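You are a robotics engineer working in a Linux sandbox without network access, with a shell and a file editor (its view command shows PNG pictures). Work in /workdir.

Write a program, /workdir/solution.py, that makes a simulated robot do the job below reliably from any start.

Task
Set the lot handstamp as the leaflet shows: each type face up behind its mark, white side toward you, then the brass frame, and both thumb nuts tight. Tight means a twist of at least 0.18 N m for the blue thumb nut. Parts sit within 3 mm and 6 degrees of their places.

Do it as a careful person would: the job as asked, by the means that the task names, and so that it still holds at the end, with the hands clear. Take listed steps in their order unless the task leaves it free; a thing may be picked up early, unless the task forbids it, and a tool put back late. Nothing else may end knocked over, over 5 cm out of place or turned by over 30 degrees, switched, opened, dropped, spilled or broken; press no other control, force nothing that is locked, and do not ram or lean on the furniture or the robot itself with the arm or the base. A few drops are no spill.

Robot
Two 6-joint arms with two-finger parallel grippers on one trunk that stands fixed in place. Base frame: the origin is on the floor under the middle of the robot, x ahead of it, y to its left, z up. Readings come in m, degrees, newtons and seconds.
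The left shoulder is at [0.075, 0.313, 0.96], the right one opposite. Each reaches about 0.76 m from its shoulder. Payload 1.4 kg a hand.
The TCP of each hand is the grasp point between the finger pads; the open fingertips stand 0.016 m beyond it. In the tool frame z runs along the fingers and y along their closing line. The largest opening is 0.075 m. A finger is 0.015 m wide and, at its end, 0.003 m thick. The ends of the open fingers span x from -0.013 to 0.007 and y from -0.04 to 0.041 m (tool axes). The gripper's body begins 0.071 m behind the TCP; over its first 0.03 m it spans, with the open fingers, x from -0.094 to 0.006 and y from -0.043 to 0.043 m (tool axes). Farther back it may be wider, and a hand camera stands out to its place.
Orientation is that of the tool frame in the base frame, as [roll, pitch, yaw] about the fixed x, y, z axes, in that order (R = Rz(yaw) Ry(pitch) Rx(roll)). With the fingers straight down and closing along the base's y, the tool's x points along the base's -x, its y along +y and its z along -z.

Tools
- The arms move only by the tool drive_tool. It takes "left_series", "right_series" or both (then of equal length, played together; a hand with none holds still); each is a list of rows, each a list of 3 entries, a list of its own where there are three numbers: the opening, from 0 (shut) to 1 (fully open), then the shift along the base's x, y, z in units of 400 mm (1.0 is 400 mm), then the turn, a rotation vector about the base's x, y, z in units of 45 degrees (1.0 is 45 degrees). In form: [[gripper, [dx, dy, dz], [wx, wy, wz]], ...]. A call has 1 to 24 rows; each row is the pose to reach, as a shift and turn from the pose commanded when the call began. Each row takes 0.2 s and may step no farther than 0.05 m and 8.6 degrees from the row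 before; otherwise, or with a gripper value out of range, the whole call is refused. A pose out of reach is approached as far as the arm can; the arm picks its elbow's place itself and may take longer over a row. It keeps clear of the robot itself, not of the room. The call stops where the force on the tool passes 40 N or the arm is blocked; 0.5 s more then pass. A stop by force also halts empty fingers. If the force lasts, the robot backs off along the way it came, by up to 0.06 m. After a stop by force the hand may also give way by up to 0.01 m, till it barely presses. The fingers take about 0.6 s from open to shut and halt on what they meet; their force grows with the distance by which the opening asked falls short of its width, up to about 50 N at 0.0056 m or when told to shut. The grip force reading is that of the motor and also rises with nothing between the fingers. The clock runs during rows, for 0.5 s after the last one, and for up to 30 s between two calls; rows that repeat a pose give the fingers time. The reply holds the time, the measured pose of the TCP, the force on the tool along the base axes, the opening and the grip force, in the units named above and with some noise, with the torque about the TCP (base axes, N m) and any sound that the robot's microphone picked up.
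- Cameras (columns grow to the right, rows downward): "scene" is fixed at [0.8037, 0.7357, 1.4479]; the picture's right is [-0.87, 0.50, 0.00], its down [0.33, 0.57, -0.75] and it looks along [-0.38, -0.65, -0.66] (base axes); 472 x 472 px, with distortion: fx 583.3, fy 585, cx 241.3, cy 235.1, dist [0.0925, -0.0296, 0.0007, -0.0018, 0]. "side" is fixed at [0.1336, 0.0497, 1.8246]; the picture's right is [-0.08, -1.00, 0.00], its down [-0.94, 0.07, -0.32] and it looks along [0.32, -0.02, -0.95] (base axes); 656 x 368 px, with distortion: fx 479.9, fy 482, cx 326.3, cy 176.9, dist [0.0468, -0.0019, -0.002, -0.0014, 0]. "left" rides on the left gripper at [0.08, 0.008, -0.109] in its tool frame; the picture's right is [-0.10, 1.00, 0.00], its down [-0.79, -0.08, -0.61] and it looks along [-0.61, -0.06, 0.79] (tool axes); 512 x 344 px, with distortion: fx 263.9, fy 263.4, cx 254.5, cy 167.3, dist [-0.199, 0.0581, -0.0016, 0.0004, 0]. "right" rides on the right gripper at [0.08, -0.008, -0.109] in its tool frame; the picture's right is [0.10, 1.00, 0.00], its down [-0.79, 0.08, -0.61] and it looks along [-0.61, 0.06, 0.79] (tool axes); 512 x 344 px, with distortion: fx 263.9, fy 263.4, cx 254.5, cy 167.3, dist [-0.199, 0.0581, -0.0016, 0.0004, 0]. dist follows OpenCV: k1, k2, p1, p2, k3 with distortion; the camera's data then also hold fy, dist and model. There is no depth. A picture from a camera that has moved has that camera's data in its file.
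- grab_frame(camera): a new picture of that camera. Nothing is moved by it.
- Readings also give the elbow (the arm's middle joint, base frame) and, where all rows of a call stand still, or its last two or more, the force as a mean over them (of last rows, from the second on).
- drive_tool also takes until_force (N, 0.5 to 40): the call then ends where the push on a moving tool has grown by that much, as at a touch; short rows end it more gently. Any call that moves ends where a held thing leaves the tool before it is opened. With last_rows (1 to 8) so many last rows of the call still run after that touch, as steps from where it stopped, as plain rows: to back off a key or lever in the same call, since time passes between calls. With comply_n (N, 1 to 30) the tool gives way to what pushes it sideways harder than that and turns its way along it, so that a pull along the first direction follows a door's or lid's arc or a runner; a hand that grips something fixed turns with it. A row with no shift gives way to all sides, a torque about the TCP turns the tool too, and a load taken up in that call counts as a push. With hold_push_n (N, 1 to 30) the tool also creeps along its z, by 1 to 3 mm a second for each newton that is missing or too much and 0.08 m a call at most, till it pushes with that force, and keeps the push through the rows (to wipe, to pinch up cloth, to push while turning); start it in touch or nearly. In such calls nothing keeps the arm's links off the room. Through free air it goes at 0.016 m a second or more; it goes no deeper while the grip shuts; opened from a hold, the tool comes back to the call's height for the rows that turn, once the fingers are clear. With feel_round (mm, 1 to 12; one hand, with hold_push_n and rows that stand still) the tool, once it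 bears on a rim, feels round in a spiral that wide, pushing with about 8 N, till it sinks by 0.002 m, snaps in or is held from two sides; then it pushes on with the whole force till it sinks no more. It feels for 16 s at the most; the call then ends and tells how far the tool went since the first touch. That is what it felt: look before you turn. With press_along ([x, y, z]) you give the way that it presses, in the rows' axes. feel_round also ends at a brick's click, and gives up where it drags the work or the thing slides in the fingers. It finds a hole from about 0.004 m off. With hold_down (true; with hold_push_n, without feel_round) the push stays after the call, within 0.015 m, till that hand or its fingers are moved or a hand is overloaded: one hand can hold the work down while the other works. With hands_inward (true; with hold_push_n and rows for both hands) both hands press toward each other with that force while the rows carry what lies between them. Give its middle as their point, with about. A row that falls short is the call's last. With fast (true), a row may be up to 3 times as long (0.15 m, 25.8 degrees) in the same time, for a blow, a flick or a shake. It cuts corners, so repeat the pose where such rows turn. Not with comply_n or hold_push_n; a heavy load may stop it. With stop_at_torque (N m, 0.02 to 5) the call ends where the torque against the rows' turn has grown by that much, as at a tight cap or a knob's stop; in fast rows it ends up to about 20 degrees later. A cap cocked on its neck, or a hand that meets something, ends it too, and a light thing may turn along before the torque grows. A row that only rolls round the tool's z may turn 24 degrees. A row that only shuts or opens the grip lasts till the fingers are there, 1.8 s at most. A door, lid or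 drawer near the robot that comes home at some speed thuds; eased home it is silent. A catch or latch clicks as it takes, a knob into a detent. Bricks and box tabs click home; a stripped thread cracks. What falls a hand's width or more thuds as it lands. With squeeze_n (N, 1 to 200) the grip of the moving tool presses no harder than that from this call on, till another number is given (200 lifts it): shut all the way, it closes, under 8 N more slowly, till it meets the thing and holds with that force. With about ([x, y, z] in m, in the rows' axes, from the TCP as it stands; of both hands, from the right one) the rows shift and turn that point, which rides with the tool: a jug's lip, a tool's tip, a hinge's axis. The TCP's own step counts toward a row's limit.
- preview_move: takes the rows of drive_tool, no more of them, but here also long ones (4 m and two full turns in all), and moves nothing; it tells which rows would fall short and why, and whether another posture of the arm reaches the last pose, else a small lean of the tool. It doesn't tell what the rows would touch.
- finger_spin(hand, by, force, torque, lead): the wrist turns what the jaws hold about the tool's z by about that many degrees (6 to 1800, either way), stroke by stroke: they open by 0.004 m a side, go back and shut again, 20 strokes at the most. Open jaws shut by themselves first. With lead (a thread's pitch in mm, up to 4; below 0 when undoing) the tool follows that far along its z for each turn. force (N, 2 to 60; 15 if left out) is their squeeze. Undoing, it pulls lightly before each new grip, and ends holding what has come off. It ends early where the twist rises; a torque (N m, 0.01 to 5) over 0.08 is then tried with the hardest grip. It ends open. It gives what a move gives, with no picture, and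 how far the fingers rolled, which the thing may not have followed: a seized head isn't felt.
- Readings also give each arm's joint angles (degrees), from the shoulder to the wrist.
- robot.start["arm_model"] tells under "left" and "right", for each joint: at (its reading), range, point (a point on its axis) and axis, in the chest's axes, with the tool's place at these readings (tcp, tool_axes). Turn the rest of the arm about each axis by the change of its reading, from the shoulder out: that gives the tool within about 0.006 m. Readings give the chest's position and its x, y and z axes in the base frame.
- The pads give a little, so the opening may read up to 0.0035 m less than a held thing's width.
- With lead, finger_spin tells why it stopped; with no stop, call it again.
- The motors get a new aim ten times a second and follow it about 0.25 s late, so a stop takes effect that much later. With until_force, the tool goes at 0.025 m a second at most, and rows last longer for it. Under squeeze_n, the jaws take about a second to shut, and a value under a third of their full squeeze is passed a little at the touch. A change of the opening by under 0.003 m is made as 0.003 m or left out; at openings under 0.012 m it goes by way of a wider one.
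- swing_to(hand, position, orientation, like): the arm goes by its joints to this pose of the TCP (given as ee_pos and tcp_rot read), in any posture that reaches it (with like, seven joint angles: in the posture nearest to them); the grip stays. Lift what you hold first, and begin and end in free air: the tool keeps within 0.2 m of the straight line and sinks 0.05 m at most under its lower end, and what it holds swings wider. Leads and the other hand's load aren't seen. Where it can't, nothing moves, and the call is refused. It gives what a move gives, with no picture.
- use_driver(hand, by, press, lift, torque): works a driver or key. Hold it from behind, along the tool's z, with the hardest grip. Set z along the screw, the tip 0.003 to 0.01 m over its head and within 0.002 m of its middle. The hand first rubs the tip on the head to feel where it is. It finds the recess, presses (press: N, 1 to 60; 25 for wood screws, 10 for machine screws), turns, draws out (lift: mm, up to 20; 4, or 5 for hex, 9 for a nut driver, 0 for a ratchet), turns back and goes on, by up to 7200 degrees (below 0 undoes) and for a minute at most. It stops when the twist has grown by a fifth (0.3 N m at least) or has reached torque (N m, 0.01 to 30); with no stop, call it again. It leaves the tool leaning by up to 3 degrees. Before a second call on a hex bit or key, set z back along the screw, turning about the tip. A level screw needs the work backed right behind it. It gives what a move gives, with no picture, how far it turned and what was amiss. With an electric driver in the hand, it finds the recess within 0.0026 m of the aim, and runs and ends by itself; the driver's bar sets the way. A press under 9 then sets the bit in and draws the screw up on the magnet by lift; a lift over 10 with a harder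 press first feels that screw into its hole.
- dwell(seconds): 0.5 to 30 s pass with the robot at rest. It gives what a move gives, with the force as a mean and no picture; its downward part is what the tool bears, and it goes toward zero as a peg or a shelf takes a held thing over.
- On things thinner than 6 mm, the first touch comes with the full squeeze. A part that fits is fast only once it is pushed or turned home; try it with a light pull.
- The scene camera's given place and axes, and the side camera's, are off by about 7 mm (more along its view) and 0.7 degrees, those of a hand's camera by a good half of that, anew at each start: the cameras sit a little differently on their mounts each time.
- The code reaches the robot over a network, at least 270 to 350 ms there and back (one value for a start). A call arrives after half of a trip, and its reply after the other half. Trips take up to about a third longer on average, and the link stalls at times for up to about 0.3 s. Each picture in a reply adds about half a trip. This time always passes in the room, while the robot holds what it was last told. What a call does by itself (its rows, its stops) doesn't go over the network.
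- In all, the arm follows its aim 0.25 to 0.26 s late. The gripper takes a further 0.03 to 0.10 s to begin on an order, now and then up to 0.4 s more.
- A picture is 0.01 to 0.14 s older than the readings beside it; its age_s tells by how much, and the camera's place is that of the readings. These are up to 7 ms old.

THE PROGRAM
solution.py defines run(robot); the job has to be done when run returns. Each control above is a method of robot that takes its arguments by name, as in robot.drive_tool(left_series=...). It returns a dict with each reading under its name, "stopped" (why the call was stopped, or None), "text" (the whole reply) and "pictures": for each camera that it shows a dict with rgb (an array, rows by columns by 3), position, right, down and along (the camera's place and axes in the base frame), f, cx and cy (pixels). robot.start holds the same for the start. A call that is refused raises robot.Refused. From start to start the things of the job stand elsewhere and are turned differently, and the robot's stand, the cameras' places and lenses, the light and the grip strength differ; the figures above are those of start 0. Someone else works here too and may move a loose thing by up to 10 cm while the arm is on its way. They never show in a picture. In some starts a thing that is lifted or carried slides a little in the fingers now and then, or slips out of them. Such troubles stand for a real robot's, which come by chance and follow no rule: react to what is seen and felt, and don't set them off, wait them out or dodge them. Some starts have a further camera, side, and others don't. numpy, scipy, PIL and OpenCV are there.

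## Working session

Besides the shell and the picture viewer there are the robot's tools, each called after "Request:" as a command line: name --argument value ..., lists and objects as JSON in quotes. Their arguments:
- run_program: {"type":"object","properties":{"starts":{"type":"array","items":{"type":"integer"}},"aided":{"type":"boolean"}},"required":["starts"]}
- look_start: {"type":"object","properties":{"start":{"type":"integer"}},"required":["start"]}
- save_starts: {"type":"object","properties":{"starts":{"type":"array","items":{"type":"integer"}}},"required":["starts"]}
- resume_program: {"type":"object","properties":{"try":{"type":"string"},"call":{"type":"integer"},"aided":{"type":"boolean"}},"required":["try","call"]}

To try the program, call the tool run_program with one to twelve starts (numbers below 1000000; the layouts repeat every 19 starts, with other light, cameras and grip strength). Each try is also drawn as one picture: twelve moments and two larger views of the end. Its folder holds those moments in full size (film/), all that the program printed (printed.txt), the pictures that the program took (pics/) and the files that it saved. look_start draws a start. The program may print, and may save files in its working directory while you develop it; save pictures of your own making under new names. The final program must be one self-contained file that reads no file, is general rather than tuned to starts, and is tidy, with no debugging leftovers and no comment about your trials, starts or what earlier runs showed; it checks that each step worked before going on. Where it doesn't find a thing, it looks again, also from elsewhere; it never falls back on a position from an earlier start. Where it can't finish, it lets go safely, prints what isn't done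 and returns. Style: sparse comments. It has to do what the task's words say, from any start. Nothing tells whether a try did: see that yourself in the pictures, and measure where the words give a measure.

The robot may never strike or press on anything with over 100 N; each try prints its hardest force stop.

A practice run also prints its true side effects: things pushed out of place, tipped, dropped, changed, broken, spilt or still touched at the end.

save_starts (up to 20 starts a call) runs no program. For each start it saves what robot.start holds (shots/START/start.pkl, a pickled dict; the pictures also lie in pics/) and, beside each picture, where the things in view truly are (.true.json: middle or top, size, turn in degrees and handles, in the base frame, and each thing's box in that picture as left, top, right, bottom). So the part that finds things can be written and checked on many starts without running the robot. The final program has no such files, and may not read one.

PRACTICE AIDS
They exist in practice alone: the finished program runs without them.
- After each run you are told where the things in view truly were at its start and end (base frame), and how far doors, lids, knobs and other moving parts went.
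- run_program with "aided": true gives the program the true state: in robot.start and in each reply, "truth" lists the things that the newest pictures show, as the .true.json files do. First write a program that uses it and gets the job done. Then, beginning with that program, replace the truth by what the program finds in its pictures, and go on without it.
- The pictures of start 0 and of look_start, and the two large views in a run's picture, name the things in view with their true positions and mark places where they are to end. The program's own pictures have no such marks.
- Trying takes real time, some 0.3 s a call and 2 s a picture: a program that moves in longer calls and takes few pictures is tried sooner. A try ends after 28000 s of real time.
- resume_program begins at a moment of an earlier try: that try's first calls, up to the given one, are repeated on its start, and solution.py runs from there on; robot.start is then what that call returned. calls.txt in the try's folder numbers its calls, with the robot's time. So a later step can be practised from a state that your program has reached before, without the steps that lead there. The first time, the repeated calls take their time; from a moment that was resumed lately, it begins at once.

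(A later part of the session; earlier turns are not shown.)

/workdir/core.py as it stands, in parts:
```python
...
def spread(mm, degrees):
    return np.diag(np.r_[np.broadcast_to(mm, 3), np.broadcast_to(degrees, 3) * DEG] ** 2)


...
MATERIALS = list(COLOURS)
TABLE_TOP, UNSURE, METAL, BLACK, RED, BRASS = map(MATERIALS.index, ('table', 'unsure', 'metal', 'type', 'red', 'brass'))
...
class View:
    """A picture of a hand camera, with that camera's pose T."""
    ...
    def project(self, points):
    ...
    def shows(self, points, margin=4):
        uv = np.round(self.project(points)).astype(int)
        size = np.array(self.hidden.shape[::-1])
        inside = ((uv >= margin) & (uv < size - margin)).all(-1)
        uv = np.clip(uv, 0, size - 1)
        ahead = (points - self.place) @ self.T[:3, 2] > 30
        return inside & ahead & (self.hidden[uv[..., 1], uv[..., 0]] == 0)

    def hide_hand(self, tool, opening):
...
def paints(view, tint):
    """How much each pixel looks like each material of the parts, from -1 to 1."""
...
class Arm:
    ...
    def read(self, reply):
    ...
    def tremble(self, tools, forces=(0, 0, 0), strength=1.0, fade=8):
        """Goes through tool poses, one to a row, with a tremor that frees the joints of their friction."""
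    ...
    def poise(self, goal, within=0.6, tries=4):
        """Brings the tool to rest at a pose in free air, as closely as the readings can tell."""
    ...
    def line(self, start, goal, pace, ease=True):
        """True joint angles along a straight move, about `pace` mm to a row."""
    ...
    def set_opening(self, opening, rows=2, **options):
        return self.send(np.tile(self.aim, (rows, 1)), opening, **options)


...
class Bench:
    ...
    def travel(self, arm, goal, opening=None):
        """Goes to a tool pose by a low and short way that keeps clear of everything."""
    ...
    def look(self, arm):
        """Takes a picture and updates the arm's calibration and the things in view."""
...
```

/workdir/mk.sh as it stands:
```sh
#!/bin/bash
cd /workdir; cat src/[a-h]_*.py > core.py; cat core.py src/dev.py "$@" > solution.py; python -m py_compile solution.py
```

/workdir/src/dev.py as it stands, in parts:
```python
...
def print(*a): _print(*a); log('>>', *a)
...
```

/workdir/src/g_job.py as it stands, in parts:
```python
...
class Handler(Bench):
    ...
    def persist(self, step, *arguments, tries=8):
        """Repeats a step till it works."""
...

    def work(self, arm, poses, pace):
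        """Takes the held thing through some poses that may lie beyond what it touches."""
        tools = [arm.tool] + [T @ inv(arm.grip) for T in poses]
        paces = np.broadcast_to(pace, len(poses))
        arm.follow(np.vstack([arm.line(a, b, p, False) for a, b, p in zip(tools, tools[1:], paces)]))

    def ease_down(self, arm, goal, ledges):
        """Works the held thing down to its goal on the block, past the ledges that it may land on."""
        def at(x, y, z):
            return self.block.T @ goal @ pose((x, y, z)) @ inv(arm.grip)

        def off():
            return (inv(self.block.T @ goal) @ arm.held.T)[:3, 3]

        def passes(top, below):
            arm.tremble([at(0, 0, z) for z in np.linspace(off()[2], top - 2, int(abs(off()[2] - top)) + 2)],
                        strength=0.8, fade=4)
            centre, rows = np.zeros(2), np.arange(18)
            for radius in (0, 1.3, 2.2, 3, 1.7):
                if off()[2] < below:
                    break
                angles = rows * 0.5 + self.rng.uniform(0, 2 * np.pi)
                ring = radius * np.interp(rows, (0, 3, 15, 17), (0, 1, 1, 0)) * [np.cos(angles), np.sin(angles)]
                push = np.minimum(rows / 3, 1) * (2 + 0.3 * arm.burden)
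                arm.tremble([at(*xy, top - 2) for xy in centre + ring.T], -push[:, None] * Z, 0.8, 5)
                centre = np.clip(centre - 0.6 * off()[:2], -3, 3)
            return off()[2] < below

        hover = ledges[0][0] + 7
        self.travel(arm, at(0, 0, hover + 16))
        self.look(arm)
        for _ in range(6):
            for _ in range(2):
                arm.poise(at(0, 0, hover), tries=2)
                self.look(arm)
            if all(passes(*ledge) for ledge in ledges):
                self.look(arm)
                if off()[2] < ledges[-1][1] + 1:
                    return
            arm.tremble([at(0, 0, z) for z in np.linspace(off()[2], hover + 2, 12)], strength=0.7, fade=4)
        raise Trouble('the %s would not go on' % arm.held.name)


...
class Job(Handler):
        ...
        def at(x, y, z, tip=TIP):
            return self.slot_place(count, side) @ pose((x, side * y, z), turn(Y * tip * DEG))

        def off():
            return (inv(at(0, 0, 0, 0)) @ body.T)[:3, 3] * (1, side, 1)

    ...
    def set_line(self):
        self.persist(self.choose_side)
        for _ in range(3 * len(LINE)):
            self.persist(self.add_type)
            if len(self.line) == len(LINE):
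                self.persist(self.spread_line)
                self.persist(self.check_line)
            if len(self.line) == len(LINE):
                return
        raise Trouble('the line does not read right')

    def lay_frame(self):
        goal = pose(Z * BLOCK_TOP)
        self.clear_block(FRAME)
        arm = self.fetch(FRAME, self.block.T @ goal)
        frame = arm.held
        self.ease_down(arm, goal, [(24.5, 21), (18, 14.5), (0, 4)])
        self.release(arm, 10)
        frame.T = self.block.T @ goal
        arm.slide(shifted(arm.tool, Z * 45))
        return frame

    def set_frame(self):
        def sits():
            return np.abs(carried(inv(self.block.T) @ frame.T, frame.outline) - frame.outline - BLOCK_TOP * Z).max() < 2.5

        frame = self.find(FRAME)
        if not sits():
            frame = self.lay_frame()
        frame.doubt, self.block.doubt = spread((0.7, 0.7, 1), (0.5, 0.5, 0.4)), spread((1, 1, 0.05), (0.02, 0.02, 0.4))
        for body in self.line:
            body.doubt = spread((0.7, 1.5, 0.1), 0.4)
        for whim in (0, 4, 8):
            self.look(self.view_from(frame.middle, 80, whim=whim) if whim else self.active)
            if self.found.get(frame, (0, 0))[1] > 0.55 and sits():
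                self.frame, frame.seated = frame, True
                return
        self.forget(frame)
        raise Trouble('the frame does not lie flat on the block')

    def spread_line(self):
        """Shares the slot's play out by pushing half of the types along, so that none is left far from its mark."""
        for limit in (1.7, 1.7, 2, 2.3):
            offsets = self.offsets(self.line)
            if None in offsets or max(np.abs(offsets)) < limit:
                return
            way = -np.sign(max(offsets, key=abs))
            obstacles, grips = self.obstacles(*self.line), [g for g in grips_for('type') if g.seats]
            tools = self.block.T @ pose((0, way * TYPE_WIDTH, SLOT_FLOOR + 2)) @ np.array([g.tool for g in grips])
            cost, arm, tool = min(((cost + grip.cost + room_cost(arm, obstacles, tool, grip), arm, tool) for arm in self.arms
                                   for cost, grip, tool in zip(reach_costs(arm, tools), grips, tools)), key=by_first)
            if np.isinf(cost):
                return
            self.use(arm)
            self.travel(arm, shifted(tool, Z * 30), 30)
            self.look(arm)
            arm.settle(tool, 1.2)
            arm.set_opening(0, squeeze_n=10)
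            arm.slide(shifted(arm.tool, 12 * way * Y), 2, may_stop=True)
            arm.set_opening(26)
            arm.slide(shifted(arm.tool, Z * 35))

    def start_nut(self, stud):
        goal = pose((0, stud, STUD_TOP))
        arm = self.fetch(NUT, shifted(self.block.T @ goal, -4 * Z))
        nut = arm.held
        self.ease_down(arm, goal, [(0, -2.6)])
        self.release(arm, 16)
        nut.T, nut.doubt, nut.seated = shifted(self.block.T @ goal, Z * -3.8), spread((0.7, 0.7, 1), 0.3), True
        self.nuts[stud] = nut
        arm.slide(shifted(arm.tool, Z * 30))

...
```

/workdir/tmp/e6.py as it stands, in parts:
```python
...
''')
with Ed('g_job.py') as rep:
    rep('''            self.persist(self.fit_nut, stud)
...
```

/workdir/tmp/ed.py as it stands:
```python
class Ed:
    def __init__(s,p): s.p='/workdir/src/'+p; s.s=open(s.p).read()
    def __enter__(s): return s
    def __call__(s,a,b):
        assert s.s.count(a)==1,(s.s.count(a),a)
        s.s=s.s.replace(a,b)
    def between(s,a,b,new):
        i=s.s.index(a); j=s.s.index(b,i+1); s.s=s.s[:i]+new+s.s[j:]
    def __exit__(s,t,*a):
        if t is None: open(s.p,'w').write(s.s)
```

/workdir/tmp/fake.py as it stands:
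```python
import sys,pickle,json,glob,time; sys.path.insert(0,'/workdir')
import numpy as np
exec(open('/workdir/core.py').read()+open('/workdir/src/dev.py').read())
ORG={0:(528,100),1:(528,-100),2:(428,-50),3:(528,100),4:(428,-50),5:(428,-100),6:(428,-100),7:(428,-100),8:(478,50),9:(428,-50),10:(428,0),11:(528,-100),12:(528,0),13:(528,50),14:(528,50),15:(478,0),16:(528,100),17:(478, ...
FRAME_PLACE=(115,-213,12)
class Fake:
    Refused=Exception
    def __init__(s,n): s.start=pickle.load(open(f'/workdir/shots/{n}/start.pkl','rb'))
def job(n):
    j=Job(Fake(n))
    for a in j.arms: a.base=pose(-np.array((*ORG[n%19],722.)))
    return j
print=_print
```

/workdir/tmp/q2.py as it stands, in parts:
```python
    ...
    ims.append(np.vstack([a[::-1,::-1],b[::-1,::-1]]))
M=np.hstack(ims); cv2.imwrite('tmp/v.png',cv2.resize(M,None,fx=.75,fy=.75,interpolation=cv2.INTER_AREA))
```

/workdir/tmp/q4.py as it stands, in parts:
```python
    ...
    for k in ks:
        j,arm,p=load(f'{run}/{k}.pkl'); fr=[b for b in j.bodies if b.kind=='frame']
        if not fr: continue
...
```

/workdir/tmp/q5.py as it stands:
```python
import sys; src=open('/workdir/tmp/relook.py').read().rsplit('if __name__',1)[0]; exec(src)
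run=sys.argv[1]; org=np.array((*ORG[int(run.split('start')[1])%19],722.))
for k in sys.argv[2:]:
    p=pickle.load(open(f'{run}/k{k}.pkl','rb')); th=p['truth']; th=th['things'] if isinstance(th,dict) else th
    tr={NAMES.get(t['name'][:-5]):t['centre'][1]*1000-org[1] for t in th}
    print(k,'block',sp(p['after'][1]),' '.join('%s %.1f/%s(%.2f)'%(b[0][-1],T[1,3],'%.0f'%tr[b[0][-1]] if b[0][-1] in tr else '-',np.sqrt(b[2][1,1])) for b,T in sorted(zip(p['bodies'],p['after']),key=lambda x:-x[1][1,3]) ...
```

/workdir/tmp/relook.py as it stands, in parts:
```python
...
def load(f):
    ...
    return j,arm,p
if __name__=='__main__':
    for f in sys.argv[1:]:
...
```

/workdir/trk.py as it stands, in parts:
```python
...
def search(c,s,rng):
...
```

```bash
cd /workdir && ls runs/056_start202/k*.pkl | tail -1; python tmp/q5.py runs/056_start202 $(seq 382 3 421) | sed 's/block[^]]*]//; s/([0-9.]*)//g' | cut -c1-150; awk '/k391 /{f=1} f' runs/056_start202/trace.txt | grep -v "^     send\|tremble" | sed 's/\[[^]]*|[^]]*\] \(block\|frame\|[0-9A-Z]:\)/ \1/; s/ [0-9LOT]:[0-9]*\/[0-9]*//g' | grep -v "    k" | cut -c1-130 | tail -32
```

```text
runs/056_start202/k427.pkl
382  3 48.4/48 9 34.4/34 2 20.7/21 7 6.7/7 e 0.5/- 4 -8.5/-9 T -22.4/-22 O -36.2/-36 L -50.0/-50
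385  3 48.4/48 9 34.4/34 2 20.7/21 7 6.7/7 e 0.6/- 4 -8.5/-9 T -22.4/-22 O -36.2/-36 L -50.0/-50
388  3 48.3/48 9 34.5/34 2 20.7/21 7 6.8/7 e 0.4/- 4 -8.5/-9 T -22.4/-22 O -36.2/-36 L -49.9/-50
391  3 48.4/48 9 34.6/34 2 20.6/20 7 6.8/7 e 0.5/- 4 -8.6/-9 T -22.5/-22 O -36.2/-36 L -49.9/-50
394  t 93.6/- 3 48.5/48 9 34.5/34 2 20.5/21 7 6.4/7 e 0.5/- 4 -8.9/-9 T -22.5/-22 O -36.2/-36 L -49.9/-50
397  t 93.7/- 3 48.5/48 9 34.5/34 2 20.5/20 7 6.3/7 e 0.6/- 4 -8.8/-9 T -22.5/-22 O -36.2/-36 L -49.9/-50
400  t 94.0/- 3 48.4/47 9 34.4/33 2 20.4/20 7 6.0/6 e 0.6/- 4 -8.3/-9 T -22.5/-23 O -36.2/-36 L -49.9/-50
403  t 93.6/- 3 48.4/47 9 34.4/33 2 20.4/19 7 6.0/6 e 0.6/- 4 -8.3/-9 T -22.5/-23 O -36.2/-37 L -49.9/-50
406  t 93.6/- 3 48.4/47 9 34.4/33 2 20.4/19 7 6.0/6 e 0.6/- 4 -8.3/-9 T -22.5/-23 O -36.2/-37 L -49.9/-50
409  t 93.6/- 3 48.4/47 9 34.4/33 2 20.4/19 7 6.0/6 e 0.9/- 4 -8.3/-9 T -22.7/-23 O -36.7/-37 L -50.7/-50
412  t 93.6/- 3 48.4/47 9 34.4/33 2 20.4/19 7 6.0/5 e 0.9/- 4 -8.3/-9 T -22.7/-23 O -36.6/-37 L -50.7/-50
415  t 93.6/- 3 48.4/47 9 34.4/33 2 20.4/19 7 6.0/5 e 1.0/- 4 -8.3/-9 T -22.7/-23 O -36.6/-37 L -50.7/-50
418  t 93.6/- 3 48.4/47 9 34.4/33 2 20.4/19 7 6.0/5 e 1.0/- 4 -8.3/-9 T -22.8/-23 O -36.5/-37 L -50.7/-50
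421  t 93.6/- 3 48.4/47 9 34.4/33 2 20.4/19 7 6.0/5 e 0.6/- 4 -8.3/-9 T -22.7/-23 O -36.5/-37 L -50.7/-50 t -94.6/-
  strokes_for [-0.5 93.5 32.8] -> (left 40 50 -90)
   STOP stopped in row 5 (left hand): the torque grew by the amount asked; the commanded pose is now the measured one
   STOP stopped in row 22 (left hand): the torque grew by the amount asked; the commanded pose is now the measured one
   STOP stopped in row 13 (left hand): the held thing left the tool; the commanded pose is now the measured one
done fit_nut clock 3110 cpu 9
checkpoint c1290 call 1290
  view_from [-116.3 -168.9   15. ] 90
   spot nut thumb nut[-115.2 -194.0 -12.0 | -0.0 -0.0 -163.0] TRUE
   stock +thumb nut[-115.2 -194.2 -12.0 | -0.0 -0.0 -166.1]!
  pick right thumb nut[-115.2 -194.2 -12.0 | 0.0 0.0 163.9] y-90 t10 c0.2
  strokes_for [ -0.6 -94.3  32.8] -> (right 20 100 -50)
     settle 1.2 [-0.4 0.2 -1.8 | -0.1 0.6 0.2] F[-1.3, -0.9, 0.6] M[0.0, 0.01, 0.0] o40.5 f0
   STOP stopped in row 5 (right hand): the torque grew by the amount asked; the commanded pose is now the measured one
done fit_nut clock 3671 cpu 9
checkpoint c1486 call 1486
  view_from [-0.3 -1.1 46.5] 50
  offset type 3[-0.4 47.6 15.8 | -0.0 0.1 -0.1] -> -1.8
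  offset type 9[-0.4 33.9 15.8 | -0.0 0.1 -0.1] -> -1.2
  offset type 2[-0.5 20.0 15.8 | -0.0 0.1 -0.1] -> -1.0
  offset type 7[-0.5 6.0 15.8 | -0.0 0.1 -0.1] -> -0.8
  offset type 4[-0.5 -8.3 15.8 | -0.0 0.1 -0.1] -> -0.9
  offset type T[-0.5 -22.2 15.8 | -0.0 0.1 -0.1] -> -0.6
  offset type O[-0.5 -36.0 15.8 | -0.0 0.1 -0.1] -> -0.2
  offset type L[-0.6 -49.9 15.8 | -0.0 0.1 -0.1] -> 0.2
done inspect clock 3675 cpu 1
checkpoint c1488 call 1488
  clear_hand
done clear_hand clock 3678 cpu 0
checkpoint c1489 call 1489
done park clock 3683 cpu 0
>> The handstamp is set.
```

```bash
cd /workdir && PYTHONPATH=tmp python - <<'E'
from ed import Ed
with Ed('g_job.py') as rep:
    rep('''        """Works the held thing down to its goal on the block, past the ledges that it may land on."""
''','''        """Works the held thing down to its goal on the block, past the ledges that it may land on.

        Each ledge is given by its height, the height at which it is passed, and where along the block its gap lies.
        """
''')
    rep("""        def passes(top, below):
            arm.tremble([at(0, 0, z) for z in np.linspace(off()[2], top - 2, int(abs(off()[2] - top)) + 2)],
                        strength=0.8, fade=4)
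            centre, rows = np.zeros(2), np.arange(18)
""","""        def passes(top, below, along):
            arm.tremble([at(0, along, z) for z in np.linspace(off()[2], top - 2, int(abs(off()[2] - top)) + 2)],
                        strength=0.8, fade=4)
            centre, rows = np.array([0, along]), np.arange(18)
""")
    rep("centre = np.clip(centre - 0.6 * off()[:2], -3, 3)","centre = np.clip(centre - 0.6 * (off()[:2] - (0, along)), -3, 3)")
    rep("""        hover = ledges[0][0] + 7
        self.travel(arm, at(0, 0, hover + 16))
""","""        hover, along = ledges[0][0] + 7, ledges[0][2]
        self.travel(arm, at(0, along, hover + 16))
""")
    rep("""                arm.poise(at(0, 0, hover), tries=2)
                self.look(arm)
            if all(passes(*ledge) for ledge in ledges):
""","""                arm.poise(at(0, along, hover), tries=2)
                self.look(arm)
            self.doubt_line()
            if all(passes(*ledge) for ledge in ledges):
""")
    rep('''    def work(self, arm, poses, pace):''','''    def doubt_line(self):
        """Allows for the seated types being pushed along their slot."""
        for body in self.bodies:
            if body.seated and body.kind == 'type':
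                body.doubt = spread((0.2, 1.5, 0.1), 0.4)

    def work(self, arm, poses, pace):''')
    rep("""        self.ease_down(arm, goal, [(24.5, 21), (18, 14.5), (0, 4)])
""","""        middle = np.mean([(inv(self.block.T) @ self.line[end].T)[1, 3] for end in (0, -1)])
        self.ease_down(arm, goal, [(24.5, 21, middle), (18, 14.5, 0), (0, 4, 0)])
""")
    rep("[(0, -2.6)]","[(0, -2.6, 0)]")
    rep("""        for body in self.line:
            body.doubt = spread((0.7, 1.5, 0.1), 0.4)
""","""        self.doubt_line()
""")
    rep("""                self.persist(self.spread_line)
                self.persist(self.check_line)
""","""                self.persist(self.check_line)
""")
    rep("""            arm.set_opening(26)
""","""            arm.set_opening(26)
            self.doubt_line()
""")
E
./mk.sh; for r in 200 202; do echo == $r; awk '/DROP/{f=1} f' runs/056_start$r/trace.txt | grep "DROP\|>>\|pick.*?\|put \|spot.*TRUE .\|stock" | cut -c1-130 | awk '{k=$0; if(k!=p) print; p=k}' | grep -v "Trouble: dropped" | head -60; done
```

```text
== 200
   DROP type 9 [-112.4 79.1 60.4 | 0.0 3.4 0.3]
   stock +type 9[-97.7 136.9 -12.0 | 0.0 -0.0 -0.1]!
   DROP type 2 [-44.8 218.0 44.6 | 0.5 0.3 0.9]
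   stock +type 2[-45.5 217.4 -0.0 | 0.1 0.0 0.6]!
   DROP thumb nut [32.5 -99.9 77.2 | -0.5 0.4 -32.3]
   stock +thumb nut[23.0 -149.1 -0.0 | -0.0 0.0 78.9]!
>> The handstamp is set.
== 202
   DROP type 3 [-59.2 39.9 42.9 | 0.0 0.9 0.8]
   stock +type 3[-59.2 40.2 -0.0 | -0.0 -0.0 -0.7]!
  put left [-56.0 80.0 0.0 | 0.0 0.0 -30.0]
   DROP type 9 [-114.3 173.7 39.8 | 0.6 -0.3 -18.4]
   stock +type 9[-114.2 235.6 -12.0 | -0.0 -0.0 -9.5]!
>> Trouble: the type 9 is not where it was
   DROP type 2 [-46.8 217.9 44.3 | -0.9 0.9 -0.1]
   stock +type 2[-44.4 216.8 -0.0 | 0.0 -0.0 0.4]!
  put left [-112.0 0.0 -12.0 | 0.0 0.0 30.0]
  put left [-56.0 0.0 0.0 | 0.0 0.0 -60.0]
   DROP type 7 [-68.7 213.8 46.8 | -0.1 1.5 -0.3]
   spot type TRUE 7[-71. 213.  11.] y1 t118
   spot type type ?[-48.9 105.8 19.0 | 54.4 88.1 87.2] TRUE 7[-71. 213.  11.] y1 t118
   stock +type ?[-48.5 106.0 19.0 | 54.0 89.1 86.8]!
>> Trouble: no way to take the type 7
   spot type TRUE 7[-71. 213.  11.] y1 t118
   stock -type ?[-48.5 106.0 19.0 | 54.0 89.1 86.8]
   spot type TRUE 7[-71. 213.  11.] y1 t118
>> Trouble: the type 7 was not found
   spot type TRUE 7[-71. 213.  11.] y1 t118
   spot type type ?[-77.9 217.9 6.8 | -53.8 88.3 -88.2] TRUE 7[-71. 213.  11.] y1 t118
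   stock +type ?[-77.3 217.7 6.9 | -54.0 87.3 -89.3]
   spot type TRUE 7[-71. 213.  11.] y1 t118
   stock -type ?[-77.3 217.7 6.9 | -54.0 87.3 -89.3]
   spot type TRUE 7[-71. 213.  11.] y1 t118
   spot type type ?[-76.8 214.5 6.9 | 75.4 58.5 64.2] TRUE 7[-71. 213.  11.] y1 t118
   stock +type ?[-77.0 214.3 6.8 | 74.8 56.7 67.0]
   spot type type ?[-86.4 214.2 6.9 | -69.2 67.1 -68.4] TRUE 7[-71. 213.  11.] y1 t118
   stock -type ?[-77.0 214.3 6.8 | 74.8 56.7 67.0] +type ?[-86.6 214.3 7.0 | -67.6 68.0 -69.3]
   spot type TRUE 7[-71. 213.  11.] y1 t118
   stock -type ?[-86.6 214.3 7.0 | -67.6 68.0 -69.3]
   spot type TRUE 7[-71. 213.  11.] y1 t118
>> Trouble: the type 7 was not found
   spot type TRUE 7[-71. 213.  11.] y1 t118
   spot type type ?[-81.2 215.5 6.6 | 74.7 61.3 64.5] TRUE 7[-71. 213.  11.] y1 t118
   stock +type ?[-82.0 215.7 6.6 | 75.0 60.1 66.0]!
  pick left type ?[-82.0 215.7 6.6 | 75.0 60.1 66.0] y-90 t120 c0.0
  put left [-64.9 -64.6 6.9 | 87.8 23.5 23.5]
   stock -type ?[-66.1 -63.3 6.9 | 89.1 26.9 21.6]
   spot type type ?[-17.4 123.2 25.2 | 131.6 -12.1 109.6] TRUE 7[-58. -75.  10.] y-60 t100
   stock +type ?[-17.9 122.8 25.1 | 132.3 -9.4 107.6]
   spot type TRUE 7[-58. -75.  10.] y-60 t100
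   stock -type ?[-17.9 122.8 25.1 | 132.3 -9.4 107.6]
   spot type type ?[-40.7 114.8 25.4 | 56.7 86.5 -50.4] TRUE 7[-58. -75.  10.] y-60 t100
   stock +type ?[-41.1 114.8 25.4 | 55.6 87.4 -51.7]
   spot type TRUE 7[-58. -75.  10.] y-60 t100
   stock -type ?[-41.1 114.8 25.4 | 55.6 87.4 -51.7]
   spot type TRUE 7[-58. -75.  10.] y-60 t100
   spot type type ?[-43.3 -88.0 6.6 | 39.9 -105.0 -103.7] TRUE 7[-58. -75.  10.] y-60 t100
   stock +type ?[-43.2 -87.9 6.6 | 40.1 -106.1 -102.3]
   spot type TRUE 7[-58. -75.  10.] y-60 t100
   stock -type ?[-44.6 -88.4 6.4 | 39.1 -107.7 -101.3]
   spot type TRUE 7[-58. -75.  10.] y-60 t100
   spot type type ?[-51.9 -93.0 13.9 | -56.7 -89.0 -48.4] TRUE 7[-58. -75.  10.] y-60 t100
   stock +type ?[-51.6 -92.5 14.1 | -55.7 -89.8 -47.0]
   spot type TRUE 7[-58. -75.  10.] y-60 t100
  pick right type ?[-49.6 -90.4 13.2 | -51.4 -91.8 -45.0] y180 t60 c9.0
   stock -type ?[-48.6 -90.5 12.9 | -48.9 -91.8 -45.9]
>> Trouble: the type ? is not where it was
   spot type TRUE 7[-58. -75.  10.] y-60 t100
```

```bash
cd /workdir && cat > tmp/b1.py <<'E'
import re,glob
exec(open('/workdir/tmp/relook.py').read().rsplit('if __name__',1)[0])
def seqs(run,word='type'):
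    out=[];k=None;last=None
    for l in open(run+'/trace.txt'):
        m=re.match(r'    (k\d+) ',l)
        if m: k=m[1]
        m=re.search(r'spot %s.*TRUE (\w+)(\[[^]]*\]) y(-?\d+) t(\d+)'%word,l)
        if m:
            c=np.array(m[2][1:-1].split(),float)
            if last is None or norm(c-last)>3: out.append((m[1],c,int(m[4]),[])); last=c
            p=pickle.load(open(f'{run}/{k}.pkl','rb')); v=View(p['pic'],p['T']); v.hide_hand(p['tool'],p['opening'])
            if v.shows(c[None],10)[0] and norm(c-v.place)<350: out[-1][3].append(k)
    return out
if __name__=='__main__':
    ims=[]
    for run in sorted(glob.glob('runs/056*')):
        for n,c,t,ks in seqs(run):
            print(run,n,c,t,len(ks),ks[:8])
            row=[]
            for k in (ks*4)[:4]:
                j,arm,p=load(f'{run}/{k}.pkl'); j.look(arm); v=j.view; pa=paints(v,arm.tint); u=v.project(c[None])[0]
                a=(255*(v.rgb[:,:,::-1]/255)**.7).astype(np.uint8); b=(np.dstack([pa[MATERIALS.index('label')],pa[BLACK],pa[RED]]).clip(0)*255).astype(np.uint8)
                row+=[cv2.resize(cv2.getRectSubPix(x,(100,100),tuple(u))[::-1,::-1],None,fx=1.8,fy=1.8) for x in (a,b)]
            ims.append(np.hstack(row))
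    cv2.imwrite('tmp/v.png',np.vstack(ims))
E
python tmp/b1.py
```

```text
runs/056_start202 7 [-71. 213.  11.] 118 27 ['k076', 'k077', 'k080', 'k081', 'k082', 'k084', 'k085', 'k096']
runs/056_start202 7 [-58. -75.  10.] 100 18 ['k167', 'k168', 'k170', 'k171', 'k172', 'k173', 'k175', 'k176']
runs/056_start202 O [   4. -146.    7.] 90 7 ['k249', 'k250', 'k251', 'k254', 'k255', 'k257', 'k262']
runs/056_start205 4 [-20. 217.  10.] 81 2 ['k049', 'k051']
runs/056_start205 T [  39. -218.   10.] 100 8 ['k076', 'k078', 'k080', 'k082', 'k084', 'k086', 'k088', 'k090']
runs/056_start213 3 [ 19. 176.  11.] 90 85 ['k013', 'k014', 'k015', 'k017', 'k018', 'k020', 'k026', 'k027']
```

View /workdir/tmp/v.png

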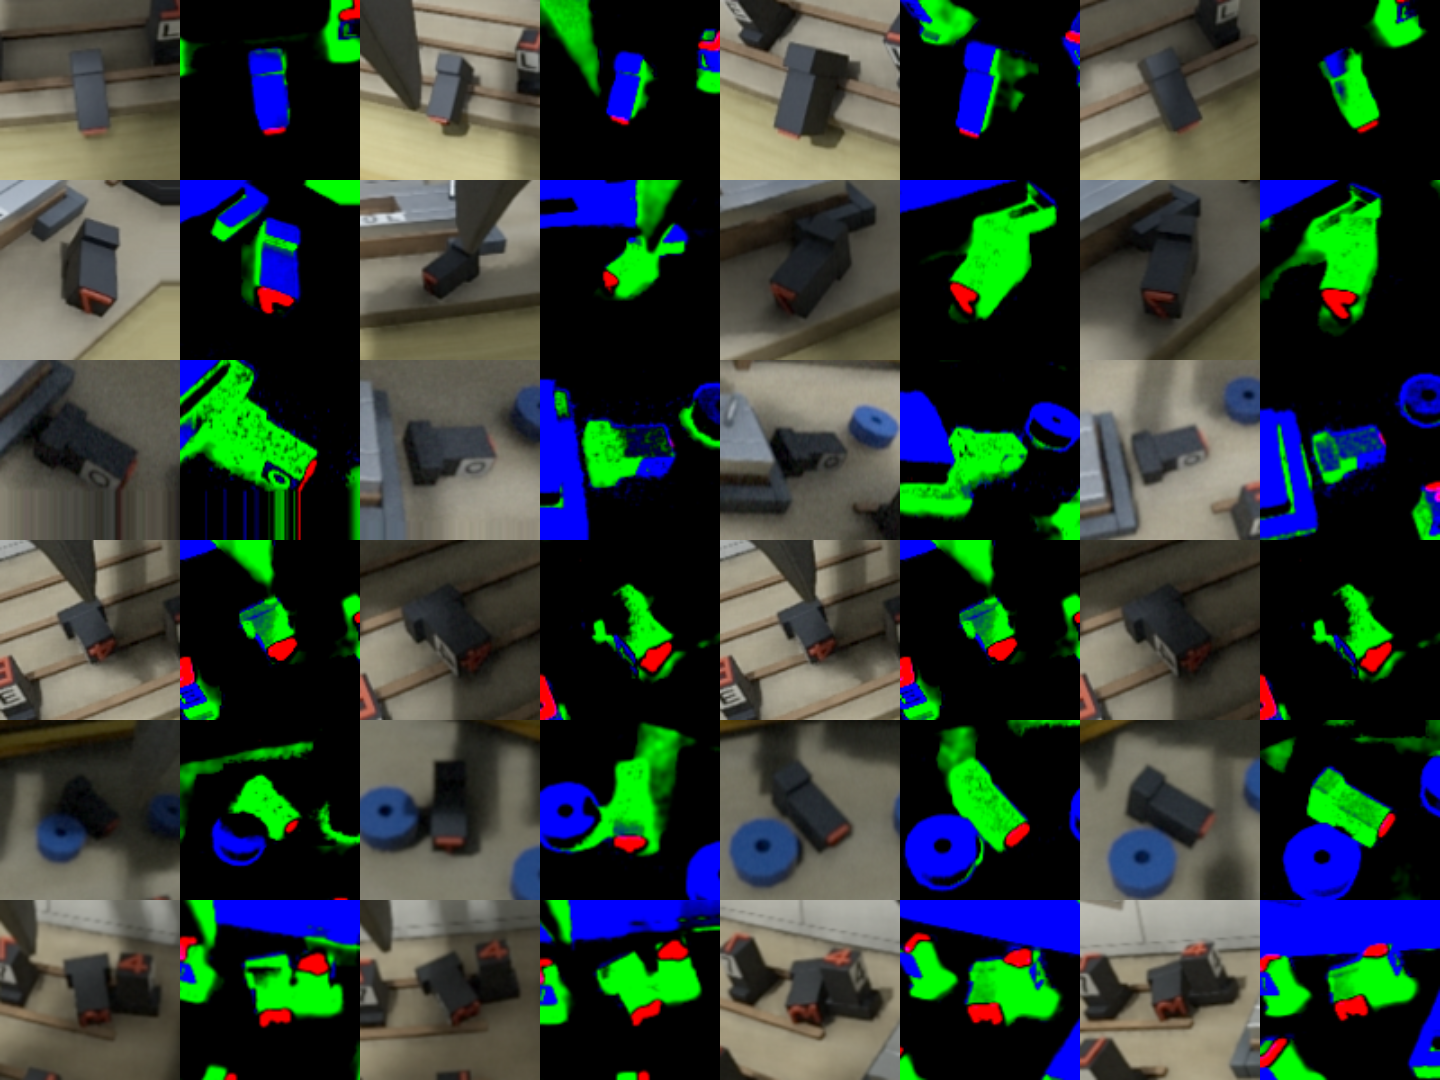

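```bash
cd /workdir; ls; wc -l src/*.py; cat mk.sh; ls runs | tail -5
```

```text
__pycache__
core.py
geo.py
kin.py
lib0.py
mk.sh
model0.py
pics
runs
shots
solution.py
src
start0
tmp
trk.py
    87 src/a_geom.py
   257 src/b_model.py
   277 src/c_vision.py
   188 src/c_vision2.py
   300 src/d_arm.py
   136 src/dev.py
    87 src/e_plan.py
   427 src/f_bench.py
   596 src/g_job.py
    23 src/x1.py
    24 src/x10.py
     6 src/x11.py
    13 src/x12.py
    14 src/x13.py
    55 src/x14.py
    23 src/x15.py
    20 src/x2.py
    14 src/x3.py
    23 src/x4.py
    26 src/x5.py
    21 src/x6.py
    16 src/x7.py
     5 src/x8.py
    13 src/x9.py
  2651 total
#!/bin/bash
cd /workdir; cat src/[a-h]_*.py > core.py; cat core.py src/dev.py "$@" > solution.py; python -m py_compile solution.py
055_start186
056_start200
056_start202
056_start205
056_start213
```

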